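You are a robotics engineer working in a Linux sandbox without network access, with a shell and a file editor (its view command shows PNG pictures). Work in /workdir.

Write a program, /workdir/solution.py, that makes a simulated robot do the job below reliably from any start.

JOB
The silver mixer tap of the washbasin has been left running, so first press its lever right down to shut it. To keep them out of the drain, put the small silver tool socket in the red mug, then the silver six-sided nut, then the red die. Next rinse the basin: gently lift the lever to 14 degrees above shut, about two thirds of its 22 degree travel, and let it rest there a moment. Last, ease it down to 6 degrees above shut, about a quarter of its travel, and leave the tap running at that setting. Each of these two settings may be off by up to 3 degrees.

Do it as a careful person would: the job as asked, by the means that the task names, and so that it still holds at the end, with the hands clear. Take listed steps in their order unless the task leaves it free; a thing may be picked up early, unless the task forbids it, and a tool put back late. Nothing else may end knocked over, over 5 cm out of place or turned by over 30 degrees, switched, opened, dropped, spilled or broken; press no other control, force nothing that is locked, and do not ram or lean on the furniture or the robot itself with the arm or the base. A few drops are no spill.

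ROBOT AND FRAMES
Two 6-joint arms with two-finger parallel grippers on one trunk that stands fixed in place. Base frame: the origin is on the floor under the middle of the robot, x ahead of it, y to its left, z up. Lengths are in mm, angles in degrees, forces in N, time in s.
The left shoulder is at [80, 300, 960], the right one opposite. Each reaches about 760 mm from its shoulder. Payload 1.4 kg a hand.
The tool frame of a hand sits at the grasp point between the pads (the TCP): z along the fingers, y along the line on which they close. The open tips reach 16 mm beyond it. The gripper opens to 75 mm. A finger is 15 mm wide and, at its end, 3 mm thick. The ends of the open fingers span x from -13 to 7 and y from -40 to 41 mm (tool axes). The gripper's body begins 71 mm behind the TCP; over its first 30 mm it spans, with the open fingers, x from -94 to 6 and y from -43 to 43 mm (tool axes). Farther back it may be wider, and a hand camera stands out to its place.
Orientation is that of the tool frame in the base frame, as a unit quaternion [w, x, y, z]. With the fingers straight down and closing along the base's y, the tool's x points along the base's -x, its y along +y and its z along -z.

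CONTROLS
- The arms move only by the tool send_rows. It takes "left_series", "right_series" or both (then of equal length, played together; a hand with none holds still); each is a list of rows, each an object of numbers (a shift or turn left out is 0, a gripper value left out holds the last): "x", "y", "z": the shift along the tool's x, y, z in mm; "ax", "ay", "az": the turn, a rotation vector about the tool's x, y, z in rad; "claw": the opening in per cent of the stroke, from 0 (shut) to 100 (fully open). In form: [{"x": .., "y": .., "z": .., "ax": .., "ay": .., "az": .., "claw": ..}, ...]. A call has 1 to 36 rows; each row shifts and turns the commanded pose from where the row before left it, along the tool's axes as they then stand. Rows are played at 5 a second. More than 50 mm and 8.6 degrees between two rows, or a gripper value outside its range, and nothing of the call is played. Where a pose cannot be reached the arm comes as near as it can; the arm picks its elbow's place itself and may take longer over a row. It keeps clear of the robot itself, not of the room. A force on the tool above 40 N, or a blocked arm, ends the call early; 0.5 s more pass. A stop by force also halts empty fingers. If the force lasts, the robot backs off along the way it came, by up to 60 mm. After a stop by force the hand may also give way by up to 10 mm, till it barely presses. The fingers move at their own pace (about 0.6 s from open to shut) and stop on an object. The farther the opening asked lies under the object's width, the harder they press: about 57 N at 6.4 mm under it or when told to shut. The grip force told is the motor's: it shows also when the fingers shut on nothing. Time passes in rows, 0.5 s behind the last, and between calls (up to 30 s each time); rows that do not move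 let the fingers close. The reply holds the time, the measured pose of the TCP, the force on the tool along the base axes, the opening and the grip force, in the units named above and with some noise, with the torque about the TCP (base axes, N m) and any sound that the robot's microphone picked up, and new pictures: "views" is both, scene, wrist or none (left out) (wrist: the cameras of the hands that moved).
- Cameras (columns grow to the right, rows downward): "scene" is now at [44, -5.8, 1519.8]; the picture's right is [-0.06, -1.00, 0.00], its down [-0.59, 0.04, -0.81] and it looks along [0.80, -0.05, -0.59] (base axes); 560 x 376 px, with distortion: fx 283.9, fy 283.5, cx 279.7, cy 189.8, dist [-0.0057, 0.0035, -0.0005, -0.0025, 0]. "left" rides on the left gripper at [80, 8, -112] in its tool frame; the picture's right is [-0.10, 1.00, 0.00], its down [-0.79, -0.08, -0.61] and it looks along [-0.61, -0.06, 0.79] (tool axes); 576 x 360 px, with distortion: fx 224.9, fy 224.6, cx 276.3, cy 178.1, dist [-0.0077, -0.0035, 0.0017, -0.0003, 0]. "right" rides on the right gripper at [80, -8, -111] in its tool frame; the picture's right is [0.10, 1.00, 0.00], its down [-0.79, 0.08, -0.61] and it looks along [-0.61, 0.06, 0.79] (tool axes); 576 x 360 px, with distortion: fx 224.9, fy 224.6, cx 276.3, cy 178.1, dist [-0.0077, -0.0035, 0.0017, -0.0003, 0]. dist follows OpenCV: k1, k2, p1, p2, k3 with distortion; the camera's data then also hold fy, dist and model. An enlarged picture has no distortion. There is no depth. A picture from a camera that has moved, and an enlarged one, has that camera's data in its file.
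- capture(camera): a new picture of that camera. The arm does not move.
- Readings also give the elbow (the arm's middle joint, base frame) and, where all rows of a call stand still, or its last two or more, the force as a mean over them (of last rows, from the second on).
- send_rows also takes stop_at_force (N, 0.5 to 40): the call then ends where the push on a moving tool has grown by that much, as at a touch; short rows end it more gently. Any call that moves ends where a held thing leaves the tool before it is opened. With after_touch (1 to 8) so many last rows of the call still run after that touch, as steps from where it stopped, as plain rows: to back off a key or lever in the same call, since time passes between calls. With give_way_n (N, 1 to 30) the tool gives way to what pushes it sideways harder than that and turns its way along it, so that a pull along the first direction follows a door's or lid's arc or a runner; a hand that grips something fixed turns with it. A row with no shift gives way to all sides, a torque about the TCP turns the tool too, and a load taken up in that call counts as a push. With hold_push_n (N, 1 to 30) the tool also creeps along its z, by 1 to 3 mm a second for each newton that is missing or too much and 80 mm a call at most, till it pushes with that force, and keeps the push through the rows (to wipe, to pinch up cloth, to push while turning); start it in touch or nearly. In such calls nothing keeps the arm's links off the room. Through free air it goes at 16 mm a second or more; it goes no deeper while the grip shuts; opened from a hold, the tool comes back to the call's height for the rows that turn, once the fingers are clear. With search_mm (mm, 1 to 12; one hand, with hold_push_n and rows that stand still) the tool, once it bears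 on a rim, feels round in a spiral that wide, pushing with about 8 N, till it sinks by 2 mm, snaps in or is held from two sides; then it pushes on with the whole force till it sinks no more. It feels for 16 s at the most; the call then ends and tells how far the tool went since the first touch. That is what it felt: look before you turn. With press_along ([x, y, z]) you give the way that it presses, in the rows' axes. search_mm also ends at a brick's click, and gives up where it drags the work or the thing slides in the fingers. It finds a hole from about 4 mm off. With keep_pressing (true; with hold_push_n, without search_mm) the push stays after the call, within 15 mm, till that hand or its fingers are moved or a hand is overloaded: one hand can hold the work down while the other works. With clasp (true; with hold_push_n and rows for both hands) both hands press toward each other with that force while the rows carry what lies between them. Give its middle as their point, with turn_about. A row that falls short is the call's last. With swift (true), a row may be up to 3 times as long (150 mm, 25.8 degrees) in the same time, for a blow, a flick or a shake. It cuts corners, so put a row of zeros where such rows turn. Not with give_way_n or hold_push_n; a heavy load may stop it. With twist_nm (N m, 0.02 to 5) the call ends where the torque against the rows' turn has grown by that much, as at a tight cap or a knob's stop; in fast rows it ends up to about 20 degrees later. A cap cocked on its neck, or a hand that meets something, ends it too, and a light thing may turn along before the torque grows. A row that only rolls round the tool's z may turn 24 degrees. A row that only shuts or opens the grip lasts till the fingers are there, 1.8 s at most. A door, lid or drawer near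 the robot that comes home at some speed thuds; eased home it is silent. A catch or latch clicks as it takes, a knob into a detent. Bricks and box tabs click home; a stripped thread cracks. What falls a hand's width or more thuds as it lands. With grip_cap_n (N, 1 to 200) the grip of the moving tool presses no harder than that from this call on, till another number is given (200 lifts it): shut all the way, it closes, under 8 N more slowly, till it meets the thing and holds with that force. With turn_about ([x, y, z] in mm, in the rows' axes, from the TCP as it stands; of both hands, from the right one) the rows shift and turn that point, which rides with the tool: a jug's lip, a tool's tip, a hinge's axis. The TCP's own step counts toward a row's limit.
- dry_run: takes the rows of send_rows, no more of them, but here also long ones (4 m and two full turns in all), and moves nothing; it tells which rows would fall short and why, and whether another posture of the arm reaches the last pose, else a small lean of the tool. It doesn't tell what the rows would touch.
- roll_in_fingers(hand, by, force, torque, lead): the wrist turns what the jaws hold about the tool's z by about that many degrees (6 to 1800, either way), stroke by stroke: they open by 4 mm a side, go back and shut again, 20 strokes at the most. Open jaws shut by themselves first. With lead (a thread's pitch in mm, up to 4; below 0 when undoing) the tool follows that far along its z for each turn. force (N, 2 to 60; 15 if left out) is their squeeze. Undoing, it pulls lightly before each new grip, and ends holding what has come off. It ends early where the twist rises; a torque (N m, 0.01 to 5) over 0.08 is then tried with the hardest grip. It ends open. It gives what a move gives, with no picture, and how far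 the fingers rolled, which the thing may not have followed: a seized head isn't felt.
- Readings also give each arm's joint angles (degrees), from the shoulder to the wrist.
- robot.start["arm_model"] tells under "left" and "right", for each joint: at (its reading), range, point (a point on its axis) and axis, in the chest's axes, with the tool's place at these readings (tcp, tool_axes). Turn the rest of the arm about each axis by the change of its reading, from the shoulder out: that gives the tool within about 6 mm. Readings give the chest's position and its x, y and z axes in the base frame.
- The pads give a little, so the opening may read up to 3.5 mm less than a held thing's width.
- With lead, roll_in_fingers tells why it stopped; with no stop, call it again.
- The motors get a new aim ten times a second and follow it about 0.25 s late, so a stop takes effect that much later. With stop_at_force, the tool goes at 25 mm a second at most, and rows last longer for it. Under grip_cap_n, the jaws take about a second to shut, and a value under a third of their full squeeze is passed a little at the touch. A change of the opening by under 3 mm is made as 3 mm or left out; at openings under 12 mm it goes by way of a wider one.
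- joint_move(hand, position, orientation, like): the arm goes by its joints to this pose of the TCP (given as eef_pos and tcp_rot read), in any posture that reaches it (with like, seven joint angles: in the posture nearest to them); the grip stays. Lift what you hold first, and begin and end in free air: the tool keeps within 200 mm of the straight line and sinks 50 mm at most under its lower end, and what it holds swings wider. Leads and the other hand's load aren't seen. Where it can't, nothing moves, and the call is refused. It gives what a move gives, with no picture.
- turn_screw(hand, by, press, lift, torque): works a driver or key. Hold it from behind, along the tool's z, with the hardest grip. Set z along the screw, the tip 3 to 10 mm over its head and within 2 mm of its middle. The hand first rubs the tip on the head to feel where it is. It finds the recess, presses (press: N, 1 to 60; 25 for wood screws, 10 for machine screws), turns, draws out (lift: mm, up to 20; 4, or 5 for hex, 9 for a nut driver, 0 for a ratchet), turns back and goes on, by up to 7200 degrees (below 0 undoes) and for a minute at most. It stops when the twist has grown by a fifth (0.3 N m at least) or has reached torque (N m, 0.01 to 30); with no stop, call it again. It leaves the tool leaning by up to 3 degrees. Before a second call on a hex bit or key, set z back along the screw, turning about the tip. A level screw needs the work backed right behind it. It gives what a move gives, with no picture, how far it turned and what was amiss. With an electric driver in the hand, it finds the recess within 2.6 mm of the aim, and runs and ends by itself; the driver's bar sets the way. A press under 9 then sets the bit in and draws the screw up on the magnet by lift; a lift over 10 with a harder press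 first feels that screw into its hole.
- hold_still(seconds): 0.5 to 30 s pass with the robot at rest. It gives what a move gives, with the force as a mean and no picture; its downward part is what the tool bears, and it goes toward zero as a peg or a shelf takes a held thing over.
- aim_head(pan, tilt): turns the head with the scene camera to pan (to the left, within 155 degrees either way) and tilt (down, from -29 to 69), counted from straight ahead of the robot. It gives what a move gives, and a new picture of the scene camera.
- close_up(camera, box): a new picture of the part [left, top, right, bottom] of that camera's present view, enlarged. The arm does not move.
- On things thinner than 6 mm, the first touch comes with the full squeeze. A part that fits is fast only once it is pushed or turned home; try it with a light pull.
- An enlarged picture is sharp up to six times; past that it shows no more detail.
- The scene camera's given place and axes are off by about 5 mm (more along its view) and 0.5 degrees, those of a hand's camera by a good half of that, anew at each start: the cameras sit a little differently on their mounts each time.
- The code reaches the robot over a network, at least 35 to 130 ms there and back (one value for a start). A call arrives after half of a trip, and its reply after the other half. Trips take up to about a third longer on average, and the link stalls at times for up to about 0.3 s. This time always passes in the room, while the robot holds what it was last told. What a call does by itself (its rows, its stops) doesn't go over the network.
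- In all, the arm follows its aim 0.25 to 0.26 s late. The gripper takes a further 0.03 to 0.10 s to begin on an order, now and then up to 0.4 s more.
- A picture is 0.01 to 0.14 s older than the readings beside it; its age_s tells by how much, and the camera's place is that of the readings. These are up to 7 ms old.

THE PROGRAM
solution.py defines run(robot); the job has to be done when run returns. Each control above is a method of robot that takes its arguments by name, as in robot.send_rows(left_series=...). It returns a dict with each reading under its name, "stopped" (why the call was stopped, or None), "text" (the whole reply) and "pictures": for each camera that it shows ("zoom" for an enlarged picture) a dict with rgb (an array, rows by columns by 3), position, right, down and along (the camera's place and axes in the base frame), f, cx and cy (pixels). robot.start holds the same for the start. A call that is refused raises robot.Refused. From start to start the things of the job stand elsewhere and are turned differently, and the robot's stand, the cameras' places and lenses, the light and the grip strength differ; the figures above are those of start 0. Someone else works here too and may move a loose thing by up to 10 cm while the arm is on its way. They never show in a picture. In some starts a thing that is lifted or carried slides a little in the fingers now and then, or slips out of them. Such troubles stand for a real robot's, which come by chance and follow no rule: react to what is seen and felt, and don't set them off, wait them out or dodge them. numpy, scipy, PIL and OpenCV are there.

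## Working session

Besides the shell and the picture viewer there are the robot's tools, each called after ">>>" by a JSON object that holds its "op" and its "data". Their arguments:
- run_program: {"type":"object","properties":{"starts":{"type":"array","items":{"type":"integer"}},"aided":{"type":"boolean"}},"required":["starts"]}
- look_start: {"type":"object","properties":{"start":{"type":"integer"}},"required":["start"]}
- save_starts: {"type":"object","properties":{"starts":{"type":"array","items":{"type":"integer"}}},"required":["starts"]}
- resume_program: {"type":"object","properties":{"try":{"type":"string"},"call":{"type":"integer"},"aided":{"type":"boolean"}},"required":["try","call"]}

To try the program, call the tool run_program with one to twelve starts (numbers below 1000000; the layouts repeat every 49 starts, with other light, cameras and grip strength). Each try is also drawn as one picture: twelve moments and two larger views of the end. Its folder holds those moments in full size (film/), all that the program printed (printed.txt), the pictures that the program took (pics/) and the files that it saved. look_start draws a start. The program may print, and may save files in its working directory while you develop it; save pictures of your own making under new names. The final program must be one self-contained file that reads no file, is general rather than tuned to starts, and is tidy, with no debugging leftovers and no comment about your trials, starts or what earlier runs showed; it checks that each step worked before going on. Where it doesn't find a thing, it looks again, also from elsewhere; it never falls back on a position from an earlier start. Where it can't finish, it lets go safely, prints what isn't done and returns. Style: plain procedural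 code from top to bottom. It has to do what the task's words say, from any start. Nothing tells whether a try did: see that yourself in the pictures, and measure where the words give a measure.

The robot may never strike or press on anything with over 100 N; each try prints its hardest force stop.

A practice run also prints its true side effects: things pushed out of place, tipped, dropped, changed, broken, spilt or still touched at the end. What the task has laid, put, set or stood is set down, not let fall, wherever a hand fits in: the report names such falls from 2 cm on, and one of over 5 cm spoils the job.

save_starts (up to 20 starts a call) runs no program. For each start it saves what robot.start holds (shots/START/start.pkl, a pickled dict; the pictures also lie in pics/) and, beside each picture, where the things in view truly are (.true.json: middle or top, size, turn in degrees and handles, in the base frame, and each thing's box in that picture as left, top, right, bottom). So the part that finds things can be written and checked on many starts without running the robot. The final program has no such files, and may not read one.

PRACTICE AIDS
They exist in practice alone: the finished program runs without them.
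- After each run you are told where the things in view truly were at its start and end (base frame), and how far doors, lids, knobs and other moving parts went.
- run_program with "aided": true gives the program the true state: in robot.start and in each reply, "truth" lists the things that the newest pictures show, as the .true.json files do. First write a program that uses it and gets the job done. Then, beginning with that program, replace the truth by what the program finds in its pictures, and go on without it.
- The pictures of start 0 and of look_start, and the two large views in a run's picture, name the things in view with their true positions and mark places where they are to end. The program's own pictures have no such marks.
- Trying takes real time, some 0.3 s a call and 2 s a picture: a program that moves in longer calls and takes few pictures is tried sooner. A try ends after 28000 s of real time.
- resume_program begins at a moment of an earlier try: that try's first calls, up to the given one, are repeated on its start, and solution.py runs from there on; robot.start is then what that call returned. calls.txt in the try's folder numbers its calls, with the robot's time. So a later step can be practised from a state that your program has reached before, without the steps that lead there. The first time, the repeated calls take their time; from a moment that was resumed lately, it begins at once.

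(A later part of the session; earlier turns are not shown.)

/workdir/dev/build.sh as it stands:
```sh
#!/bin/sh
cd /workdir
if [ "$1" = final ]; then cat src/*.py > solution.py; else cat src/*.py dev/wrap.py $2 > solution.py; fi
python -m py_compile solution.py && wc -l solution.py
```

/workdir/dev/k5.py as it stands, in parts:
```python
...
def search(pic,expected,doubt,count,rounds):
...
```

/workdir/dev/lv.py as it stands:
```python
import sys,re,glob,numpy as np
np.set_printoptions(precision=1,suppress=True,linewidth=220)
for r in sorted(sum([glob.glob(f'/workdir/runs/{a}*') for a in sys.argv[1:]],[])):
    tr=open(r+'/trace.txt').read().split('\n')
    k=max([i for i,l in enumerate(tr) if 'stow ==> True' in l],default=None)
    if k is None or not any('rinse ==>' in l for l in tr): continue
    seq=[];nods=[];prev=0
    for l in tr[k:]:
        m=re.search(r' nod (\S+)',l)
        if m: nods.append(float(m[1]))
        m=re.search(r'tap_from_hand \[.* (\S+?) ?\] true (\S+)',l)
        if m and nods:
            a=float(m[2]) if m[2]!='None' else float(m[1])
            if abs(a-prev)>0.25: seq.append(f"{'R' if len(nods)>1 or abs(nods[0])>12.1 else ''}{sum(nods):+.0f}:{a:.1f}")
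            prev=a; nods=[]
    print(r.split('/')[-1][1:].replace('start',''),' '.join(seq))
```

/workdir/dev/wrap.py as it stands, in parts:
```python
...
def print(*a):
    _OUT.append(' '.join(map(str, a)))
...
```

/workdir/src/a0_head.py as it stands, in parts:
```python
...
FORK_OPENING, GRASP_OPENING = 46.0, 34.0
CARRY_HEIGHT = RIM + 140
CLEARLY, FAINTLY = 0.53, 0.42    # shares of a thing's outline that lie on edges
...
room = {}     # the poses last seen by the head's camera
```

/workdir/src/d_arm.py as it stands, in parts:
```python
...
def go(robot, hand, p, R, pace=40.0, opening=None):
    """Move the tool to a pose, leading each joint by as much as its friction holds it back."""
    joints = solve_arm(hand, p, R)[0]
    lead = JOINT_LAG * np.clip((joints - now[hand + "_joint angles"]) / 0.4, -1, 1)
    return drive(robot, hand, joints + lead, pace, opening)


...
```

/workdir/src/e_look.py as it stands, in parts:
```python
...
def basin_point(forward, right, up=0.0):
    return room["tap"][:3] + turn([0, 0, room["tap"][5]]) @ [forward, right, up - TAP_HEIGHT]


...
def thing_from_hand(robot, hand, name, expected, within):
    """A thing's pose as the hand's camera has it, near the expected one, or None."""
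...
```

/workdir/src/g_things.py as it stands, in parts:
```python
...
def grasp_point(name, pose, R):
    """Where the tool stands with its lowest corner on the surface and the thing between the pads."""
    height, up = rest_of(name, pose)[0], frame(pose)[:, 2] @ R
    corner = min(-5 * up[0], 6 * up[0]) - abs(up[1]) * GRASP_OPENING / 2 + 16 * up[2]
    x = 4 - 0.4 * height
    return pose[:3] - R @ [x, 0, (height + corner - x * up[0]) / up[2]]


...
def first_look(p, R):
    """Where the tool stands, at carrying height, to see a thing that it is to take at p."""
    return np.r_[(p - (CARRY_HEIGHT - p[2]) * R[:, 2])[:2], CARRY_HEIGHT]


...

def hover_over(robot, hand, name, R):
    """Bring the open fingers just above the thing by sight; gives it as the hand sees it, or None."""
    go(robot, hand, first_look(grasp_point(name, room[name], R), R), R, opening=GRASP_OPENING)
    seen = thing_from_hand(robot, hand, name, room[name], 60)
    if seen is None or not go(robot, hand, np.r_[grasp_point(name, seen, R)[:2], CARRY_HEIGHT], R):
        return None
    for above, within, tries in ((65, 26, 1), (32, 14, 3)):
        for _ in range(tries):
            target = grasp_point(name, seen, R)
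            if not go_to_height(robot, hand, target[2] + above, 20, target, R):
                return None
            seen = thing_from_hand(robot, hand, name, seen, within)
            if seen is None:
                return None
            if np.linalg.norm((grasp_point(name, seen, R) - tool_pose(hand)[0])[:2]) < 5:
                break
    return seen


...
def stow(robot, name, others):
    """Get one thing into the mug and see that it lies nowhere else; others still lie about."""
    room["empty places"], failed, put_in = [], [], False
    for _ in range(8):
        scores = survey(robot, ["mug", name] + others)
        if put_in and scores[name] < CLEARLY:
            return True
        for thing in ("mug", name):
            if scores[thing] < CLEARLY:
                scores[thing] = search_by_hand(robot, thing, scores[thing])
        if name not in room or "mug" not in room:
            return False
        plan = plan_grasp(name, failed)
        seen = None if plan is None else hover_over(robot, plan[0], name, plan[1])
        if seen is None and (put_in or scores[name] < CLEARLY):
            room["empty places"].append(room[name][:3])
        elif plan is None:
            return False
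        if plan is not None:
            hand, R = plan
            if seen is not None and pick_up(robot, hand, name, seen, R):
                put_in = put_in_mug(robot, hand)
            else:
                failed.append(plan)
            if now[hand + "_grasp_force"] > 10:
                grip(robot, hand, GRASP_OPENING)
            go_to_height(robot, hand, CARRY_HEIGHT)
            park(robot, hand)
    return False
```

>>> {"op": "run_program", "data": {"starts": [68,59,50,53,56,61,66,72], "aided": true}}

```text
start 68: the program ran to its end; ended at 212 s after 194 calls; force stops 0; side effects: none; picture: runs/022_start68/film.png
truly, at the start (base frame, mm): tap lever middle [851.0, -104.0, 1001.0], turned to 20.0 degrees (shut 0.0, open 22.0); socket middle [491.0, 36.0, 863.0], turned 75.0 degrees; mug middle [516.0, 233.0, 898.0], turned 94.0 degrees; nut middle [495.0, 97.0, 854.0], turned -86.0 degrees; dice middle [501.0, 153.0, 858.0], turned 4.0 degrees; guest towel middle [537.0, -591.0, 1114.0], its own corners [[465.0, -606.0, 987.0], [624.0, -601.0, 993.0], [603.0, -575.0, 991.0], [445.0, -586.0, 1000.0]], 7% lying open; right vanity unit door middle [520.0, -324.0, 461.0], turned to 0.0 degrees (shut 0.0, open 108.0)
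truly, at the end (base frame, mm): tap lever middle [848.0, -104.0, 998.0], turned to 6.3 degrees (shut 0.0, open 22.0); socket middle [505.0, 229.0, 864.0], turned 159.0 degrees; mug middle [515.0, 233.0, 898.0], turned 94.0 degrees; nut middle [523.0, 209.0, 860.0], turned -128.0 degrees; guest towel middle [537.0, -591.0, 1114.0], its own corners [[465.0, -606.0, 987.0], [624.0, -601.0, 993.0], [603.0, -575.0, 991.0], [445.0, -586.0, 1000.0]], 7% lying open
truly, parts that move: tap lever turns from 0 (shut) to 22 (open) degrees: 20 at the start, -0 to 20 on the way, 6.3 at the end; right vanity unit door turns from 0 (shut) to 108 (open) degrees: 0 at the start, 0 to 0 on the way, 0 at the end; soap dispenser pump slides from 0 (shut) to 13 (open) mm: -0 at the start, -0 to -0 on the way, -0 at the end; left vanity unit door turns from 0 (shut) to 108 (open) degrees: 0 at the start, 0 to 0 on the way, 0 at the end
The job is done.

start 59: the program ran to its end; ended at 211 s after 193 calls; force stops 0; side effects: none; picture: runs/022_start59/film.png
truly, at the start (base frame, mm): tap lever middle [865.0, -157.0, 1001.0], turned to 20.0 degrees (shut 0.0, open 22.0); socket middle [515.0, 39.0, 863.0], turned 35.0 degrees; mug middle [541.0, 190.0, 898.0], turned 92.0 degrees; nut middle [501.0, -35.0, 854.0], turned -100.0 degrees; dice middle [520.0, 110.0, 858.0], turned -179.0 degrees; right vanity unit door middle [527.0, -366.0, 461.0], turned to 0.0 degrees (shut 0.0, open 108.0)
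truly, at the end (base frame, mm): tap lever middle [862.0, -157.0, 998.0], turned to 7.0 degrees (shut 0.0, open 22.0); socket middle [529.0, 167.0, 864.0], turned 139.0 degrees; mug middle [541.0, 190.0, 898.0], turned 92.0 degrees; nut middle [549.0, 149.0, 860.0], turned 93.0 degrees; dice middle [555.0, 169.0, 864.0], turned -20.0 degrees; guest towel middle [535.0, -634.0, 1114.0], its own corners [[463.0, -646.0, 987.0], [622.0, -646.0, 993.0], [602.0, -620.0, 991.0], [443.0, -626.0, 1000.0]], 7% lying open
truly, parts that move: tap lever turns from 0 (shut) to 22 (open) degrees: 20 at the start, 0 to 20 on the way, 7 at the end; right vanity unit door turns from 0 (shut) to 108 (open) degrees: 0 at the start, 0 to 0 on the way, 0 at the end; soap dispenser pump slides from 0 (shut) to 13 (open) mm: -0 at the start, -0 to -0 on the way, -0 at the end; left vanity unit door turns from 0 (shut) to 108 (open) degrees: 0 at the start, 0 to 0 on the way, 0 at the end
The job is done.

start 50: the program ran to its end; ended at 220 s after 198 calls; force stops 0; side effects: none; picture: runs/022_start50/film.png
truly, at the start (base frame, mm): tap lever middle [818.0, -188.0, 1001.0], turned to 20.0 degrees (shut 0.0, open 22.0); socket middle [486.0, 1.0, 863.0], turned 56.0 degrees; mug middle [535.0, 194.0, 898.0], turned 86.0 degrees; nut middle [468.0, -73.0, 854.0], turned -137.0 degrees; dice middle [489.0, 64.0, 858.0], turned 127.0 degrees; guest towel middle [436.0, -624.0, 1114.0], its own corners [[363.0, -628.0, 987.0], [521.0, -646.0, 993.0], [504.0, -618.0, 991.0], [346.0, -606.0, 1000.0]], 7% lying open; plug middle [827.0, -289.0, 863.0], turned -94.0 degrees; right vanity unit door middle [458.0, -357.0, 461.0], turned to 0.0 degrees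 (shut 0.0, open 108.0)
truly, at the end (base frame, mm): tap lever middle [815.0, -188.0, 997.0], turned to 5.5 degrees (shut 0.0, open 22.0); socket middle [524.0, 163.0, 864.0], turned -18.0 degrees; mug middle [535.0, 194.0, 898.0], turned 85.0 degrees; dice middle [537.0, 190.0, 864.0], turned 41.0 degrees; guest towel middle [436.0, -624.0, 1114.0], its own corners [[363.0, -628.0, 987.0], [521.0, -646.0, 993.0], [504.0, -618.0, 991.0], [346.0, -606.0, 1000.0]], 7% lying open
truly, parts that move: tap lever turns from 0 (shut) to 22 (open) degrees: 20 at the start, -0 to 20 on the way, 5.5 at the end; right vanity unit door turns from 0 (shut) to 108 (open) degrees: 0 at the start, 0 to 0 on the way, 0 at the end; soap dispenser pump slides from 0 (shut) to 13 (open) mm: -0 at the start, -0 to -0 on the way, -0 at the end; left vanity unit door turns from 0 (shut) to 108 (open) degrees: 0 at the start, 0 to 0 on the way, 0 at the end
The job is done.

start 53: the program ran to its end; ended at 228 s after 204 calls; force stops 0; side effects: none; picture: runs/022_start53/film.png
truly, at the start (base frame, mm): tap lever middle [847.0, -163.0, 1001.0], turned to 20.0 degrees (shut 0.0, open 22.0); socket middle [496.0, -65.0, 863.0], turned 88.0 degrees; mug middle [520.0, 182.0, 898.0], turned 93.0 degrees; nut middle [495.0, 47.0, 854.0], turned -87.0 degrees; dice middle [502.0, 96.0, 858.0], turned -175.0 degrees; guest towel middle [520.0, -641.0, 1114.0], its own corners [[448.0, -655.0, 987.0], [608.0, -654.0, 993.0], [587.0, -627.0, 991.0], [429.0, -635.0, 1000.0]], 7% lying open; right vanity unit door middle [510.0, -374.0, 461.0], turned to 0.0 degrees (shut 0.0, open 108.0)
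truly, at the end (base frame, mm): tap lever middle [843.0, -163.0, 997.0], turned to 5.8 degrees (shut 0.0, open 22.0); socket middle [524.0, 158.0, 864.0], turned 72.0 degrees; mug middle [519.0, 182.0, 898.0], turned 92.0 degrees; nut middle [521.0, 178.0, 860.0], turned -41.0 degrees; dice middle [499.0, 171.0, 864.0], turned -152.0 degrees; guest towel middle [520.0, -641.0, 1114.0], its own corners [[448.0, -655.0, 987.0], [608.0, -654.0, 993.0], [587.0, -627.0, 991.0], [429.0, -635.0, 1000.0]], 7% lying open
truly, parts that move: tap lever turns from 0 (shut) to 22 (open) degrees: 20 at the start, -0 to 20 on the way, 5.8 at the end; right vanity unit door turns from 0 (shut) to 108 (open) degrees: 0 at the start, 0 to 0 on the way, 0 at the end; soap dispenser pump slides from 0 (shut) to 13 (open) mm: -0 at the start, -0 to -0 on the way, -0 at the end; left vanity unit door turns from 0 (shut) to 108 (open) degrees: 0 at the start, 0 to 0 on the way, 0 at the end
The job is done.

start 56: the program ran to its end; ended at 219 s after 207 calls; force stops 0; side effects: none; picture: runs/022_start56/film.png
truly, at the start (base frame, mm): tap lever middle [846.0, -109.0, 1001.0], turned to 20.0 degrees (shut 0.0, open 22.0); socket middle [489.0, -29.0, 863.0], turned -100.0 degrees; mug middle [516.0, 232.0, 898.0], turned 93.0 degrees; nut middle [479.0, 89.0, 854.0], turned -138.0 degrees; dice middle [496.0, 142.0, 858.0], turned 105.0 degrees; guest towel middle [524.0, -591.0, 1114.0], its own corners [[452.0, -605.0, 987.0], [611.0, -603.0, 993.0], [590.0, -576.0, 991.0], [432.0, -585.0, 1000.0]], 7% lying open; right vanity unit door middle [511.0, -324.0, 461.0], turned to 0.0 degrees (shut 0.0, open 108.0)
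truly, at the end (base frame, mm): tap lever middle [843.0, -110.0, 998.0], turned to 7.2 degrees (shut 0.0, open 22.0); socket middle [508.0, 199.0, 864.0], turned -126.0 degrees; mug middle [515.0, 232.0, 898.0], turned 93.0 degrees; nut middle [518.0, 216.0, 860.0], turned -134.0 degrees; guest towel middle [524.0, -591.0, 1114.0], its own corners [[452.0, -605.0, 987.0], [611.0, -603.0, 993.0], [590.0, -576.0, 991.0], [432.0, -585.0, 1000.0]], 7% lying open
truly, parts that move: tap lever turns from 0 (shut) to 22 (open) degrees: 20 at the start, -0 to 20 on the way, 7.2 at the end; right vanity unit door turns from 0 (shut) to 108 (open) degrees: 0 at the start, 0 to 0 on the way, 0 at the end; soap dispenser pump slides from 0 (shut) to 13 (open) mm: -0 at the start, -0 to -0 on the way, -0 at the end; left vanity unit door turns from 0 (shut) to 108 (open) degrees: 0 at the start, 0 to 0 on the way, 0 at the end
The job is done.

start 61: the program ran to its end; ended at 215 s after 193 calls; force stops 0; side effects: none; picture: runs/022_start61/film.png
truly, at the start (base frame, mm): tap lever middle [829.0, -236.0, 1001.0], turned to 20.0 degrees (shut 0.0, open 22.0); socket middle [498.0, -67.0, 863.0], turned -32.0 degrees; mug middle [551.0, 149.0, 898.0], turned 85.0 degrees; nut middle [495.0, -20.0, 854.0], turned -138.0 degrees; dice middle [502.0, 30.0, 858.0], turned -70.0 degrees; guest towel middle [443.0, -667.0, 1114.0], its own corners [[370.0, -671.0, 987.0], [528.0, -691.0, 993.0], [511.0, -662.0, 991.0], [353.0, -648.0, 1000.0]], 7% lying open; right vanity unit door middle [468.0, -401.0, 461.0], turned to 0.0 degrees (shut 0.0, open 108.0); plug middle [837.0, -337.0, 863.0], turned -95.0 degrees
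truly, at the end (base frame, mm): tap lever middle [826.0, -235.0, 997.0], turned to 6.3 degrees (shut 0.0, open 22.0); mug middle [551.0, 149.0, 898.0], turned 85.0 degrees; nut middle [551.0, 111.0, 864.0], turned -164.0 degrees; dice middle [532.0, 117.0, 864.0], turned -136.0 degrees; guest towel middle [443.0, -667.0, 1114.0], its own corners [[370.0, -671.0, 987.0], [528.0, -691.0, 993.0], [511.0, -662.0, 991.0], [353.0, -648.0, 1000.0]], 7% lying open
truly, parts that move: tap lever turns from 0 (shut) to 22 (open) degrees: 20 at the start, -0 to 20 on the way, 6.3 at the end; right vanity unit door turns from 0 (shut) to 108 (open) degrees: 0 at the start, 0 to 0 on the way, 0 at the end; soap dispenser pump slides from 0 (shut) to 13 (open) mm: -0 at the start, -0 to -0 on the way, -0 at the end; left vanity unit door turns from 0 (shut) to 108 (open) degrees: 0 at the start, 0 to 0 on the way, 0 at the end
The job is done.

start 66: the program ran to its end; ended at 229 s after 194 calls; force stops 0; side effects: none; picture: runs/022_start66/film.png
truly, at the start (base frame, mm): tap lever middle [846.0, -236.0, 1001.0], turned to 20.0 degrees (shut 0.0, open 22.0); socket middle [491.0, -63.0, 863.0], turned 41.0 degrees; mug middle [540.0, 128.0, 898.0], turned 89.0 degrees; nut middle [493.0, -8.0, 854.0], turned -179.0 degrees; dice middle [517.0, 42.0, 858.0], turned -146.0 degrees
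truly, at the end (base frame, mm): tap lever middle [843.0, -235.0, 998.0], turned to 6.8 degrees (shut 0.0, open 22.0); socket middle [532.0, 89.0, 864.0], turned -107.0 degrees; mug middle [540.0, 128.0, 898.0], turned 89.0 degrees; nut middle [552.0, 119.0, 860.0], turned -166.0 degrees; dice middle [547.0, 103.0, 868.0], turned -111.0 degrees; guest towel middle [492.0, -694.0, 1114.0], its own corners [[419.0, -703.0, 987.0], [578.0, -711.0, 993.0], [559.0, -684.0, 991.0], [400.0, -682.0, 1000.0]], 7% lying open
truly, parts that move: tap lever turns from 0 (shut) to 22 (open) degrees: 20 at the start, -0 to 20 on the way, 6.8 at the end; soap dispenser pump slides from 0 (shut) to 13 (open) mm: -0 at the start, -0 to -0 on the way, -0 at the end; left vanity unit door turns from 0 (shut) to 108 (open) degrees: 0 at the start, 0 to 0 on the way, 0 at the end
The job is done.

start 72: the program ran to its end; ended at 281 s after 252 calls; force stops 0; side effects: none; picture: runs/022_start72/film.png
truly, at the start (base frame, mm): tap lever middle [837.0, -98.0, 1001.0], turned to 20.0 degrees (shut 0.0, open 22.0); socket middle [466.0, -13.0, 863.0], turned -87.0 degrees; mug middle [485.0, 221.0, 898.0], turned 97.0 degrees; nut middle [462.0, 23.0, 854.0], turned 60.0 degrees; dice middle [466.0, 124.0, 858.0], turned -83.0 degrees; right vanity unit door middle [517.0, -335.0, 461.0], turned to 0.0 degrees (shut 0.0, open 108.0)
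truly, at the end (base frame, mm): tap lever middle [833.0, -99.0, 997.0], turned to 6.0 degrees (shut 0.0, open 22.0); socket middle [503.0, 213.0, 864.0], turned 117.0 degrees; mug middle [484.0, 221.0, 898.0], turned 97.0 degrees; nut middle [481.0, 217.0, 865.0], turned 45.0 degrees; dice middle [494.0, 182.0, 864.0], turned 63.0 degrees; guest towel middle [548.0, -600.0, 1114.0], its own corners [[477.0, -619.0, 987.0], [636.0, -606.0, 993.0], [613.0, -581.0, 991.0], [456.0, -601.0, 1000.0]], 7% lying open
truly, parts that move: tap lever turns from 0 (shut) to 22 (open) degrees: 20 at the start, -0 to 20 on the way, 6 at the end; right vanity unit door turns from 0 (shut) to 108 (open) degrees: 0 at the start, 0 to 0 on the way, 0 at the end; soap dispenser pump slides from 0 (shut) to 13 (open) mm: -0 at the start, -0 to -0 on the way, -0 at the end; left vanity unit door turns from 0 (shut) to 108 (open) degrees: 0 at the start, 0 to 0 on the way, 0 at the end
The job is done.
```

```bash
cd /workdir; python dev/sum.py 022; python dev/lv.py 022; for r in runs/022*; do echo $r $(grep -c None $r/trace.txt) $(grep thing_from_hand $r/trace.txt | grep -o ' s[01]\.[0-9]*' | sort | head -3 | tr -d '\n') '|' $(grep tap_from_head $r/trace.txt | grep -o ' s[01]\.[0-9]*' | sort | head -2| tr -d '\n'); done
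```

```text
022_start50 angle err [-0.6,0.5] hold [13.7] end 5.5 min tap score 0.45 calls 199 The job is done.
   G/rel [-1.9 -0.4 7.6] [ 2.4 1.8 13.3] [0.6 0.5 9.1]
   moved ['#87 nut [-2. -4.  0.]']
022_start53 angle err [-0.4,1.0] hold [13.2] end 5.8 min tap score 0.42 calls 205 The job is done.
   G/rel [-3.5 1.5 7.3] [ 1.1 -0.9 13.4] [ 1.1 -2.9 15. ]
   moved ['#66 mug [-1.  0.  0.]', '#87 nut [ 0. -4.  0.]']
022_start56 angle err [-0.6,0.7] hold [12.9] end 7.2 min tap score 0.45 calls 208 The job is done.
   G/rel [-3.1 -1.3 6. ] [ 2.3 -2.4 13.2] [ 1.9 3.3 13.2]
   moved ['#67 mug [-1.  0.  0.]', '#88 nut [4. 8. 0.]', '#121 dice [ 1. -4.  2.]']
022_start59 angle err [-0.5,1.0] hold [13.6] end 7.0 min tap score 0.43 calls 194 The job is done.
   G/rel [-1.7 -0.6 6.7] [ 3.2 -2.9 12.9] [ 0.9 -2.8 15.5]
022_start61 angle err [-0.4,0.9] hold [13.9] end 6.3 min tap score 0.46 calls 194 The job is done.
   G/rel [-1.2 0.6 7.3] [ 1.7 1.7 13.5] [ 0.2 2.3 10.9]
   moved ['#87 nut [-1. -5.  0.]', '#117 dice [ 1. -4.  1.]']
022_start66 angle err [-0.6,0.5] hold [13.2] end 6.8 min tap score 0.42 calls 195 The job is done.
   G/rel [ 0.3 -1.5 5.8] [ 3. -2. 12.4] [ 2. -0.9 8.7]
   moved ['#87 nut [4. 3. 0.]', '#96 socket [ 0. -4.  0.]']
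022_start68 angle err [-0.7,2.7] hold [14.4] end 6.3 min tap score 0.41 calls 195 The job is done.
   G/rel [-3.4 -0.1 6.6] [ 0.6 0.7 13. ] [ 0.8 0.5 14.2]
   moved ['#66 mug [-1.  0.  0.]', '#96 socket [-4.  1.  0.]']
022_start72 angle err [-0.5,1.0] hold [15.1] end 6.0 min tap score 0.47 calls 253 The job is done.
   G/rel [-0.5 0.1 4.6] [ 3.6 1.1 10.4] [ 1.4 -1.5 12.3]
   moved ['#63 mug [-1.  0.  0.]']
22_50 +12:0.9 +12:8.5 +3:10.2 +1:13.4 R-29:13.7 -6:12.1 -4:10.0 -1:9.2 -1:8.9 -1:8.2 -1:7.7 -1:7.2 -1:5.6
22_53 +12:1.6 +12:5.8 +7:10.5 +1:11.2 +1:13.0 -5:11.9 -4:11.1 -3:10.0 -2:9.7 -1:8.8 -1:7.6 -1:5.9
22_56 +12:1.1 +12:7.5 +4:10.3 +1:12.4 -5:12.1 -4:9.8 -1:8.9 -1:7.4
22_59 +12:1.4 +12:4.9 +8:11.6 +1:12.6 R-32:13.6 -5:13.2 -5:10.7 -2:8.7 -1:7.1
22_61 +12:2.1 +11:7.2 +5:13.2 R-34:13.9 -6:13.0 -5:11.1 -3:9.3 -1:8.6 -1:7.9 -1:6.3
22_66 +12:1.0 +12:8.3 +4:9.7 +2:13.1 -5:12.3 -4:10.2 -2:9.2 -1:7.1 R+29:6.8
22_68 +12:1.6 +12:6.3 +6:12.4 +1:14.3 -6:12.6 -4:11.9 -3:9.5 -1:8.4 -1:6.5
22_72 +12:0.3 +12:4.2 +9:10.9 +1:12.2 +1:12.7 +1:15.7 R-27:16.3 -1:15.2 -8:13.1 -5:11.1 -3:9.7 -1:8.7 -1:6.4 R+34:6.0
runs/022_start50 0 s0.48 s0.48 s0.49 | s0.44 s0.48
runs/022_start53 0 s0.44 s0.46 s0.46 | s0.48 s0.52
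runs/022_start56 0 s0.43 s0.44 s0.45 | s0.50 s0.54
runs/022_start59 0 s0.40 s0.43 s0.44 | s0.49 s0.53
runs/022_start61 0 s0.43 s0.46 s0.46 | s0.52 s0.53
runs/022_start66 0 s0.43 s0.44 s0.47 | s0.50 s0.56
runs/022_start68 0 s0.44 s0.45 s0.45 | s0.46 s0.54
runs/022_start72 0 s0.46 s0.48 s0.52 | s0.51 s0.56
```

```bash
cd /workdir && grep -n "angle_by_gap" runs/022_start68/trace.txt | awk '{e=($5+$7)/2-$9; if (e>0.9||e<-0.9) print}'; grep "tap_from_hand" runs/022_start68/trace.txt | head -8 | cut -c1-200; echo; awk '/stow ==> True/{n++} n>=3' runs/022_start72/trace.txt | grep -v angle_by_gap | cut -c1-150 | awk '/ nod /{printf "%s ", $0; next} {print}' | sed 's/\[[0-9.]*s\]//g' | cut -c1-170 | head -70
```

```text
13:#15 t20 angle_by_gap fit 22.7 gap 22.7 true 20.0 [0.0s]
#15 t20 tap_from_hand [21.8  3.8 12.8 -0.1 -1.1  1.5 22. ] true 20.0 off [ -2.5  20.1 150.2] F [-4.5, -1.9, 0.7] s0.51 [1.2s]
#17 t24 tap_from_hand [13.6  1.2 14.7 -0.5 -2.4  1.1 19.6] true 20.0 off [ 1.  -3.1 56.1] F [-9.3, -1.2, -0.3] s0.52 [0.6s]
#19 t25 tap_from_hand [12.5  3.3 14.6 -0.5 -2.5  1.4 19.9] true 20.0 off [ 1.3  0.4 32.2] F [-6.8, -2.7, 0.3] s0.53 [0.6s]
#21 t28 tap_from_hand [11.1  4.7 14.2 -0.8 -2.9  1.7 19.8] true 20.0 off [ 1.2 -1.7 -0.8] F [-9.9, -1.8, 0.2] s0.53 [0.6s]
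#23 t30 tap_from_hand [11.   4.3 14.5 -0.8 -2.9  1.9 19.6] true 20.0 off [ 0.2 12.9 -1.9] F [-5.9, -0.3, -0.4] s0.46 [0.5s]
#25 t32 tap_from_hand [11.3  4.9 14.  -0.8 -2.9  2.  18.2] true 18.2 off [ 0.  14.9 -1.2] F [-7.5, -0.8, -0.9] s0.47 [0.5s]
#27 t34 tap_from_hand [11.1  5.4 13.4 -0.8 -2.7  2.1 10.4] true 10.7 off [-0.5 16.9  0. ] F [-5.6, -1.2, 0.4] s0.46 [0.5s]
#29 t36 tap_from_hand [11.9  5.5 13.2 -0.9 -2.4  2.4  3.8] true 3.8 off [-0.6 18.5  2.4] F [-2.1, -0.6, 0.7] s0.48 [0.5s]

#135 t157 stow ==> True 
#136 t163 go right [ 637.1 -133.2 1024.1] err [-1.6 -0.  -4. ] lean 1 q4 108 F [-3.8, -1.7, 1.4] 
#137 t163 tap_from_hand [ 31.    5.8 -23.9   1.    4.3   1.1   1. ] true -0.0 off [ -3.1  -7.7 166.4] F [-3.8, -1.7, 1.4] s0.57 
#138 t166 go right [ 734.9 -117.6 1005.8] err [-0.4  1.5 -0.3] lean 0 q4 73 F [-7.1, -0.5, -0.2] 
#139 t166 tap_from_hand [ 24.1   3.  -15.    1.2   3.2   1.1   0.2] true -0.0 off [-2.6  5.4 56.2] F [-7.1, -0.5, -0.2] s0.59 
#140 t169 go right [ 759.2 -114.  1006.4] err [ 0.   1.3 -0.5] lean 0 q4 62 F [-8.7, -1.1, -0.1] 
#141 t169 tap_from_hand [ 23.5   3.7 -13.2   1.2   3.    1.6  -0. ] true -0.0 off [-1.   1.9 30.9] F [-8.7, -1.1, -0.1] s0.60 
#142 t171 go right [ 789.6 -107.6 1003.4] err [-1.7  1.   0.1] lean 0 q4 41 F [-9.4, -2.5, 1.0] 
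#143 t171 tap_from_hand [21.5  4.1 -9.8  1.1  2.5  1.9 -0. ] true -0.0 off [-0.7  2.4 -1.1] F [-9.4, -2.5, 1.0] s0.51 
#144 t174 nod 12.0 z 1012.3  #145 t174 tap_from_hand [20.8  4.8 -9.2  1.1  2.3  1.9 -0. ] true -0.0 off [-0.2 -6.3 -3.4] F [-1.1, 0.3, 0.9] s0.50 
#146 t176 nod 12.0 z 1021.6  #147 t176 tap_from_hand [20.5  5.  -9.2  1.1  2.   1.7 -0. ] true 0.0 off [  0.1 -15.8  -4.2] F [-1.8, 0.6, 0.4] s0.50 
#148 t178 nod 12.0 z 1021.6  #149 t178 tap_from_hand [20.6  5.2 -8.5  1.1  2.   1.8 -0. ] true 0.0 off [  0.2 -15.1  -4.9] F [-5.8, -0.7, -0.6] s0.51 
#150 t180 nod 12.0 z 1022.0  #151 t180 tap_from_hand [21.   5.4 -7.7  1.2  2.1  1.9  0.1] true 0.3 off [ -0.1 -14.3  -6. ] F [-1.9, -0.7, -0.5] s0.52 
#152 t183 nod 12.0 z 1025.6  #153 t183 tap_from_hand [20.8  5.8 -7.2  1.1  2.   2.1  4.1] true 4.2 off [  0.2 -12.3  -6.2] F [-6.7, -1.7, -0.5] s0.56 
#154 t185 nod 8.6 z 1032.3  #155 t185 tap_from_hand [20.5  6.2 -7.3  1.2  1.9  2.1 10.9] true 10.9 off [  0.5 -10.1  -6.6] F [-3.1, -0.2, -0.5] s0.53 
#156 t187 nod 1.3 z 1032.5  #157 t187 tap_from_hand [20.6  6.1 -7.2  1.2  2.   2.1 10.9] true 11.0 off [  0.5 -10.1  -6.5] F [-5.8, -1.8, -1.9] s0.53 
#158 t188 nod 1.3 z 1033.4  #159 t188 tap_from_hand [20.8  5.9 -7.1  1.2  1.9  2.1 12.2] true 12.2 off [ 0.2 -9.2 -6.4] F [-8.9, -1.9, -0.8] s0.53 
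#160 t190 nod 1.3 z 1034.0  #161 t190 tap_from_hand [20.9  6.  -7.   1.3  1.9  2.1 12.7] true 12.7 off [ 0.2 -9.1 -6.4] F [-9.3, -2.1, -2.2] s0.52 
#162 t192 nod 1.3 z 1037.2  #163 t192 tap_from_hand [20.6  6.4 -7.2  1.2  2.1  2.1 15.5] true 15.7 off [ 0.3 -8.6 -6.1] F [-3.0, -0.3, -1.4] s0.53 
#164 t194 nod -9.0 z 1037.5  #165 t195 nod -9.3 z 1037.2  #166 t197 nod -9.0 z 1031.5  #167 t197 tap_from_hand [20.3  5.7 -7.9  1.1  2.2  2.  16.1] true 16.3 off [ 0.5 -2
#168 t198 nod -1.3 z 1031.4  #169 t198 tap_from_hand [20.3  5.8 -8.   1.2  2.2  2.  16.2] true 16.3 off [ 0.5 -2.7 -6.8] F [-2.4, 0.7, -1.4] s0.53 
#170 t200 nod -1.3 z 1029.0  #171 t200 tap_from_hand [20.3  5.7 -8.   1.2  2.2  1.9 16.1] true 16.3 off [ 0.4 -0.4 -6.5] F [-3.2, -0.1, -0.9] s0.52 
#172 t202 nod -1.3 z 1029.0  #173 t202 tap_from_hand [20.2  5.5 -8.4  1.2  2.1  1.9 16.2] true 16.3 off [ 0.5 -0.8 -6.7] F [-0.4, -1.1, -1.2] s0.54 
#174 t204 nod -1.3 z 1026.0  #175 t204 tap_from_hand [20.5  5.3 -8.   1.2  2.2  2.  16.2] true 16.3 off [ 0.2  2.6 -6.7] F [-2.3, -0.2, 0.0] s0.53 
#176 t205 nod -1.3 z 1026.0  #177 t205 tap_from_hand [20.3  5.4 -7.9  1.1  2.1  1.9 16.2] true 16.3 off [ 0.4  2.5 -6.9] F [-3.3, 0.0, -0.5] s0.53 
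#178 t207 nod -1.3 z 1025.6  #179 t207 tap_from_hand [20.5  5.4 -8.1  1.2  2.2  2.  16.2] true 16.3 off [ 0.1  2.9 -6.7] F [0.4, 0.2, -1.4] s0.52 
#180 t208 nod -1.3 z 1022.9  #181 t208 tap_from_hand [20.5  5.6 -8.3  1.2  2.2  1.9 16.4] true 16.3 off [ 0.1  5.4 -6.7] F [-2.4, -0.3, -1.1] s0.53 
#182 t210 nod -1.3 z 1022.8  #183 t210 tap_from_hand [20.5  5.7 -8.3  1.2  2.2  1.9 16.3] true 16.3 off [ 0.3  5.4 -6.7] F [-2.9, -0.5, -1.9] s0.53 
#184 t212 nod -1.3 z 1020.7  #185 t212 tap_from_hand [20.4  5.4 -8.3  1.3  2.2  2.  16.3] true 16.3 off [-0.1  7.6 -7. ] F [-2.9, -0.5, -1.3] s0.52 
#186 t214 nod -1.3 z 1020.7  #187 t214 tap_from_hand [20.4  5.4 -8.3  1.3  2.2  1.9 16.4] true 16.3 off [-0.   7.6 -7. ] F [-1.5, -0.7, -1.7] s0.52 
#188 t215 nod -1.3 z 1018.4  #189 t215 tap_from_hand [20.8  5.3 -8.4  1.2  2.2  1.9 16.3] true 16.3 off [-0.1  9.7 -6.8] F [-1.3, 0.7, -1.9] s0.50 
#190 t217 nod -1.3 z 1018.5  #191 t217 tap_from_hand [20.8  5.3 -8.4  1.2  2.2  1.9 16.3] true 16.3 off [-0.1  9.6 -6.8] F [-2.4, -0.7, -0.7] s0.50 
#192 t219 nod -1.3 z 1018.4  #193 t219 tap_from_hand [20.8  5.3 -8.6  1.2  2.2  1.9 16.4] true 16.3 off [-0.1  9.7 -6.8] F [-0.9, 0.3, -0.5] s0.50 
#194 t220 nod -1.3 z 1016.4  #195 t220 tap_from_hand [20.7  5.3 -8.3  1.3  2.3  2.2 16.3] true 16.3 off [-0.6 11.8 -7. ] F [-2.7, 0.0, -1.1] s0.49 
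#196 t222 nod -1.3 z 1013.9  #197 t222 tap_from_hand [20.6  5.2 -8.2  1.2  2.4  2.2 16.2] true 16.3 off [-0.4 14.3 -7.2] F [-4.5, -0.5, -2.0] s0.48 
#198 t224 nod -1.3 z 1013.7  #199 t224 tap_from_hand [20.6  5.2 -8.2  1.3  2.4  2.2 16.2] true 16.3 off [-0.5 14.4 -7.3] F [-1.2, 0.7, -0.1] s0.48 
#200 t225 nod -1.3 z 1012.6  #201 t225 tap_from_hand [20.9  4.9 -8.3  1.3  2.3  2.2 16. ] true 16.2 off [-0.8 15.1 -7.1] F [1.9, 0.0, -0.2] s0.47 
#202 t227 nod -1.3 z 1012.5  #203 t227 tap_from_hand [20.9  4.9 -8.4  1.3  2.3  2.2 16. ] true 16.2 off [-0.9 15.2 -7.2] F [0.5, -0.6, -0.5] s0.47 
#204 t229 nod -1.3 z 1012.3  #205 t229 tap_from_hand [20.9  5.1 -8.5  1.2  2.3  2.2 15.9] true 16.2 off [-0.8 15.1 -7. ] F [7.2, 1.4, -0.6] s0.47 
#206 t231 nod -1.3 z 1012.2  #207 t231 tap_from_hand [20.9  5.2 -8.6  1.3  2.3  2.3 15.9] true 16.1 off [-0.9 15.2 -7. ] F [8.8, 1.8, -0.2] s0.48 
#208 t232 nod -1.3 z 1012.2  #209 t232 tap_from_hand [20.6  5.  -8.4  1.3  2.3  2.3 16. ] true 16.1 off [-0.8 15.5 -7.5] F [-2.8, -0.2, -0.9] s0.48 
#210 t234 nod -1.3 z 1012.1  #211 t234 tap_from_hand [20.6  5.  -8.4  1.3  2.3  2.2 16.1] true 16.1 off [-0.8 15.6 -7.5] F [-2.2, 0.1, -0.4] s0.48 
#212 t236 nod -1.3 z 1011.5  #213 t236 tap_from_hand [20.6  5.  -8.8  1.3  2.4  2.2 15.9] true 16.1 off [-0.8 15.6 -7.3] F [5.5, 1.1, -0.5] s0.47 
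#214 t237 nod -1.3 z 1011.6  #215 t237 tap_from_hand [20.3  5.7 -8.5  1.3  2.4  2.3 15.9] true 16.0 off [-1.  15.8 -7.7] F [2.4, 0.8, -1.1] s0.48 
#216 t239 nod -1.3 z 1011.5  #217 t239 tap_from_hand [20.4  5.2 -8.7  1.2  2.4  2.3 15.8] true 16.0 off [-1.  15.6 -7.7] F [6.0, 0.2, -0.3] s0.47 
#218 t241 nod -1.3 z 1011.2  #219 t241 tap_from_hand [20.4  5.2 -8.6  1.2  2.4  2.2 15.6] true 15.8 off [-1.  15.7 -7.7] F [2.1, 0.3, -0.3] s0.49 
#220 t242 nod -1.3 z 1009.8  #221 t242 tap_from_hand [20.7  5.2 -9.   1.3  2.4  2.2 15.1] true 15.2 off [-0.7 16.2 -7. ] F [-0.8, 0.2, 0.1] s0.48 
#222 t245 nod 16.6 z 1019.6  #223 t246 nod 6.8 z 1027.2  #224 t246 tap_from_hand [19.7  5.5 -8.4  1.1  2.   1.8 15.1] true 15.1 off [ 0.6 -0.7 -7.8] F [2.3, 1.1, -0.4] s0
#226 t252 nod -7.6 z 1024.1  #227 t252 tap_from_hand [19.6  5.9 -8.3  1.1  2.1  1.7 15.1] true 15.1 off [ 0.8  2.3 -7.8] F [-1.2, 0.1, 0.5] s0.54 
#228 t254 nod -7.5 z 1019.0  #229 t254 tap_from_hand [19.8  5.  -8.5  1.2  2.2  1.7 15.1] true 15.1 off [ 0.1  7.2 -7.9] F [0.7, -0.8, 0.5] s0.53 
#230 t256 nod -7.6 z 1010.4  #231 t256 tap_from_hand [20.4  4.8 -8.5  1.2  2.3  2.2 15. ] true 15.1 off [-1.  15.5 -7.8] F [1.9, 0.8, 1.1] s0.50 
#232 t258 nod -7.4 z 1009.7  #233 t258 tap_from_hand [20.2  4.9 -8.8  1.2  2.4  2.1 15.3] true 15.1 off [-0.6 16.4 -7.9] F [-6.0, -1.3, -0.3] s0.49 
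#234 t259 nod -7.8 z 1006.4  #235 t259 tap_from_hand [20.1  4.7 -8.9  1.1  2.4  2.1 12.6] true 13.1 off [-0.5 16.  -8. ] F [-2.0, 0.0, -0.4] s0.48 
#236 t261 nod -4.6 z 1002.9  #237 t261 tap_from_hand [20.4  4.4 -9.2  1.1  2.5  2.2 11. ] true 11.1 off [-1.  17.1 -7.8] F [3.3, 1.3, 0.9] s0.49 
#238 t263 nod -2.6 z 1000.3  #239 t263 tap_from_hand [20.4  4.7 -9.3  1.1  2.5  2.1  9.5] true 9.7 off [-0.7 17.8 -7.8] F [-2.0, 0.0, 0.5] s0.49 
#240 t265 nod -1.3 z 998.8  #241 t265 tap_from_hand [20.5  4.3 -9.2  1.1  2.5  2.2  8.6] true 8.7 off [-1.1 18.1 -7.6] F [6.6, 1.4, 0.4] s0.51 
#242 t266 nod -1.3 z 994.9  #243 t266 tap_from_hand [20.7  4.  -9.2  1.   2.5  2.1  6.3] true 6.4 off [-1.2 19.  -7.5] F [-0.2, 0.9, -0.6] s0.50 
#244 t269 nod 19.9 z 1000.7  #245 t271 nod 14.1 z 1013.7  #246 t271 tap_from_hand [20.4  5.3 -8.5  1.1  2.3  2.2  6. ] true 6.0 off [-0.2  0.6 -7.1] F [-3.3, 0.3, 0.5] s0
#247 t273 grip right 75 -> 75.1 0.1 N at [ 793.3 -105.3 1013.8] 
#248 t274 go right [ 744.4 -115.7 1013.8] err [ 1.2  2.  -2. ] lean 0 q4 71 F [7.1, 1.5, -1.4] 
#249 t274 tap_from_hand [ 22.9   5.7 -12.4   1.4   3.1   1.    5.7] true 6.0 off [-0.6  3.  44.5] F [7.1, 1.5, -1.4] s0.62 
#250 t277 go right [ 666.1 -132.2 1013.8] err [ 2.   1.9 -2.4] lean 0 q4 101 F [4.6, 1.4, -1.3] 
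#251 t281 go right [ 348.6 -330.1 1010. ] err [0.1 1.  4. ] lean 1 q4 143 F [1.7, 1.3, 2.5] 
#252 t281 tap_from_head [ 841.2 -102.1  983.8    0.2   -0.1  186.1    6.3] true [850.0, -97.0, 985.0] 6.0 s0.56 
#252 t281 rinse ==> [] 
The job is done.
```

```bash
cd /workdir && cat dev/x_drop.py; python - <<'E'
import re,glob,numpy as np
np.set_printoptions(precision=1,suppress=True,linewidth=200)
rows=[];mg=[]
for r in sorted(glob.glob('runs/019*')+glob.glob('runs/021*')+glob.glob('runs/022*')):
    tr=open(r+'/trace.txt').read().split('\n')
    first=False;seq=[]
    for l in tr:
        if ' plan_grasp ' in l: first=True; pl=l; seq=[]; rows.append((r,pl,seq))
        m=re.search(r'thing_from_hand (\w+) \[([^\]]*)\]',l)
        if m and m[1]!='mug': seq.append(np.array(m[2].split(),float)[:3])
        if m and m[1]=='mug': mg.append(np.array(m[2].split(),float)[:3])
F=np.array([s[0] for _,_,s in rows if s]); S=np.array([s[1] for _,_,s in rows if len(s)>1]); L=np.array([s[-1] for _,_,s in rows if s])
for n,A in (('first',F),('second',S),('last',L),('mug',np.array(mg))):
    print(n,len(A),'xy',np.percentile(np.hypot(A[:,0],A[:,1]),[10,50,75,90,100]),'z',np.percentile(A[:,2],[0,10,50,90,100]))
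print(sorted(int(re.search(r'gap (\S+)',p)[1]) for _,p,_ in rows))
E
```

```text
_put=put_in_mug; _count=[0]
def put_in_mug(robot, hand):
    _count[0]+=1
    seed=int(abs(robot.start['left_eef_pos'][1]*10+robot.start['pictures']['scene']['f']*10))
    if _count[0]==1+seed%3:
        p,R=tool_pose(hand); mode=seed//3%3
        if mode==0: go_to_height(robot,hand,p[2]+25,15)
        elif mode==1: go_to_height(robot,hand,p[2]+110,15)
        else:
            go_to_height(robot,hand,p[2]+40,15); go(robot,hand,p+40*UP+(basin_point(-45,0)-basin_point(0,0)),R)
        grip(robot,hand,40); now.update(robot.hold_still(seconds=2)); print('DROPPED done',_count[0],mode)
        return False
    return _put(robot,hand)
_rinse=rinse
def rinse(robot,hand): return []
first 84 xy [ 5.   9.4 14.5 17.4 37.6] z [-12.4  -4.4   4.   11.   28.3]
second 84 xy [ 3.7  9.3 12.8 17.2 37.2] z [-9.6 -1.9  4.  11.  22.8]
last 84 xy [ 2.9  7.6 12.4 16.8 30.4] z [-9.3 -2.3  3.5  8.9 17.8]
mug 252 xy [ 2.5  8.9 12.1 16.3 34.4] z [-5.  -2.8  2.5 10.3 17.6]
[6, 8, 8, 10, 10, 10, 10, 10, 11, 11, 11, 11, 12, 12, 12, 12, 12, 13, 13, 13, 13, 13, 13, 13, 13, 13, 13, 13, 13, 14, 14, 14, 14, 14, 14, 14, 14, 14, 14, 14, 15, 15, 15, 15, 15, 15, 15, 15, 15, 16, 16, 17, 18, 18, 18, 19, 20, 21, 21, 21, 24, 24, 25, 27, 30, 31, 32, 33, 35, 36, 44, 45, 45, 45, 47, 50, 50, 50, 50, 50, 52, 52, 52, 56]
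```

```bash
cd /workdir && python - <<'E'
p='src/g_things.py'; s=open(p).read()
old='''def hover_over(robot, hand, name, R):
    """Bring the open fingers just above the thing by sight; gives it as the hand sees it, or None."""
    go(robot, hand, first_look(grasp_point(name, room[name], R), R), R, opening=GRASP_OPENING)
    seen = thing_from_hand(robot, hand, name, room[name], 60)
    if seen is None or not go(robot, hand, np.r_[grasp_point(name, seen, R)[:2], CARRY_HEIGHT], R):
        return None
'''
new='''def hover_over(robot, hand, name, R, leeway):
    """Bring the open fingers just above the thing by sight; gives it as the hand sees it, or None."""
    go(robot, hand, first_look(grasp_point(name, room[name], R), R), R, opening=GRASP_OPENING)
    seen = thing_from_hand(robot, hand, name, room[name], 60)
    if seen is None or np.linalg.norm((seen - room[name])[:2]) > leeway:
        return None
    if not go(robot, hand, np.r_[grasp_point(name, seen, R)[:2], CARRY_HEIGHT], R):
        return None
'''
assert old in s; s=s.replace(old,new)
old='''        plan = plan_grasp(name, failed)
        seen = None if plan is None else hover_over(robot, plan[0], name, plan[1])
        if seen is None and (put_in or scores[name] < CLEARLY):
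'''
new='''        plan, doubtful = plan_grasp(name, failed), put_in or scores[name] < CLEARLY
        # A thing that lies off its place may have been moved, so the head looks once more.
        leeway = 70 if failed or doubtful else 25
        seen = None if plan is None else hover_over(robot, plan[0], name, plan[1], leeway)
        if seen is None and doubtful:
'''
assert old in s; s=s.replace(old,new)
open(p,'w').write(s)
E
cat > dev/x_moved.py <<'E'
# dev only: make the program's belief stale, as if a thing had been moved after the head saw it
_rng=[None]; _did=set(); _plan=plan_grasp; _put=put_in_mug
def _shift(name, ang):
    d=_rng[0].uniform(22,100); v=basin_point(d*np.cos(ang),d*np.sin(ang))-basin_point(0,0)
    room[name]=room[name]+np.r_[v,0,0,_rng[0].uniform(-20,20),0]; print('STALE',name,v)
def plan_grasp(name, failed):
    if _rng[0] is None: _rng[0]=np.random.default_rng(int(abs(room['tap'][0]*1000)))
    if name not in _did:
        _did.add(name); keep=room[name]
        for _ in range(10):
            room[name]=keep; _shift(name,_rng[0].choice([-1,1])*np.pi/2+_rng[0].normal()*0.1)
            if np.linalg.norm((room[name]-room['mug'])[:2])>70 and min([np.linalg.norm((room[name]-room[o])[:2]) for o in ('socket','nut','die') if o in room and o!=name],default=99)>40: break
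    return _plan(name, failed)
def put_in_mug(robot, hand):
    _shift('mug',_rng[0].uniform(0.5,2.6))
    return _put(robot, hand)
def rinse(robot,hand): return []
def shut_tap(robot,hand): return True
E
dev/build.sh dev dev/x_moved.py
```

```text
1264 solution.py
```

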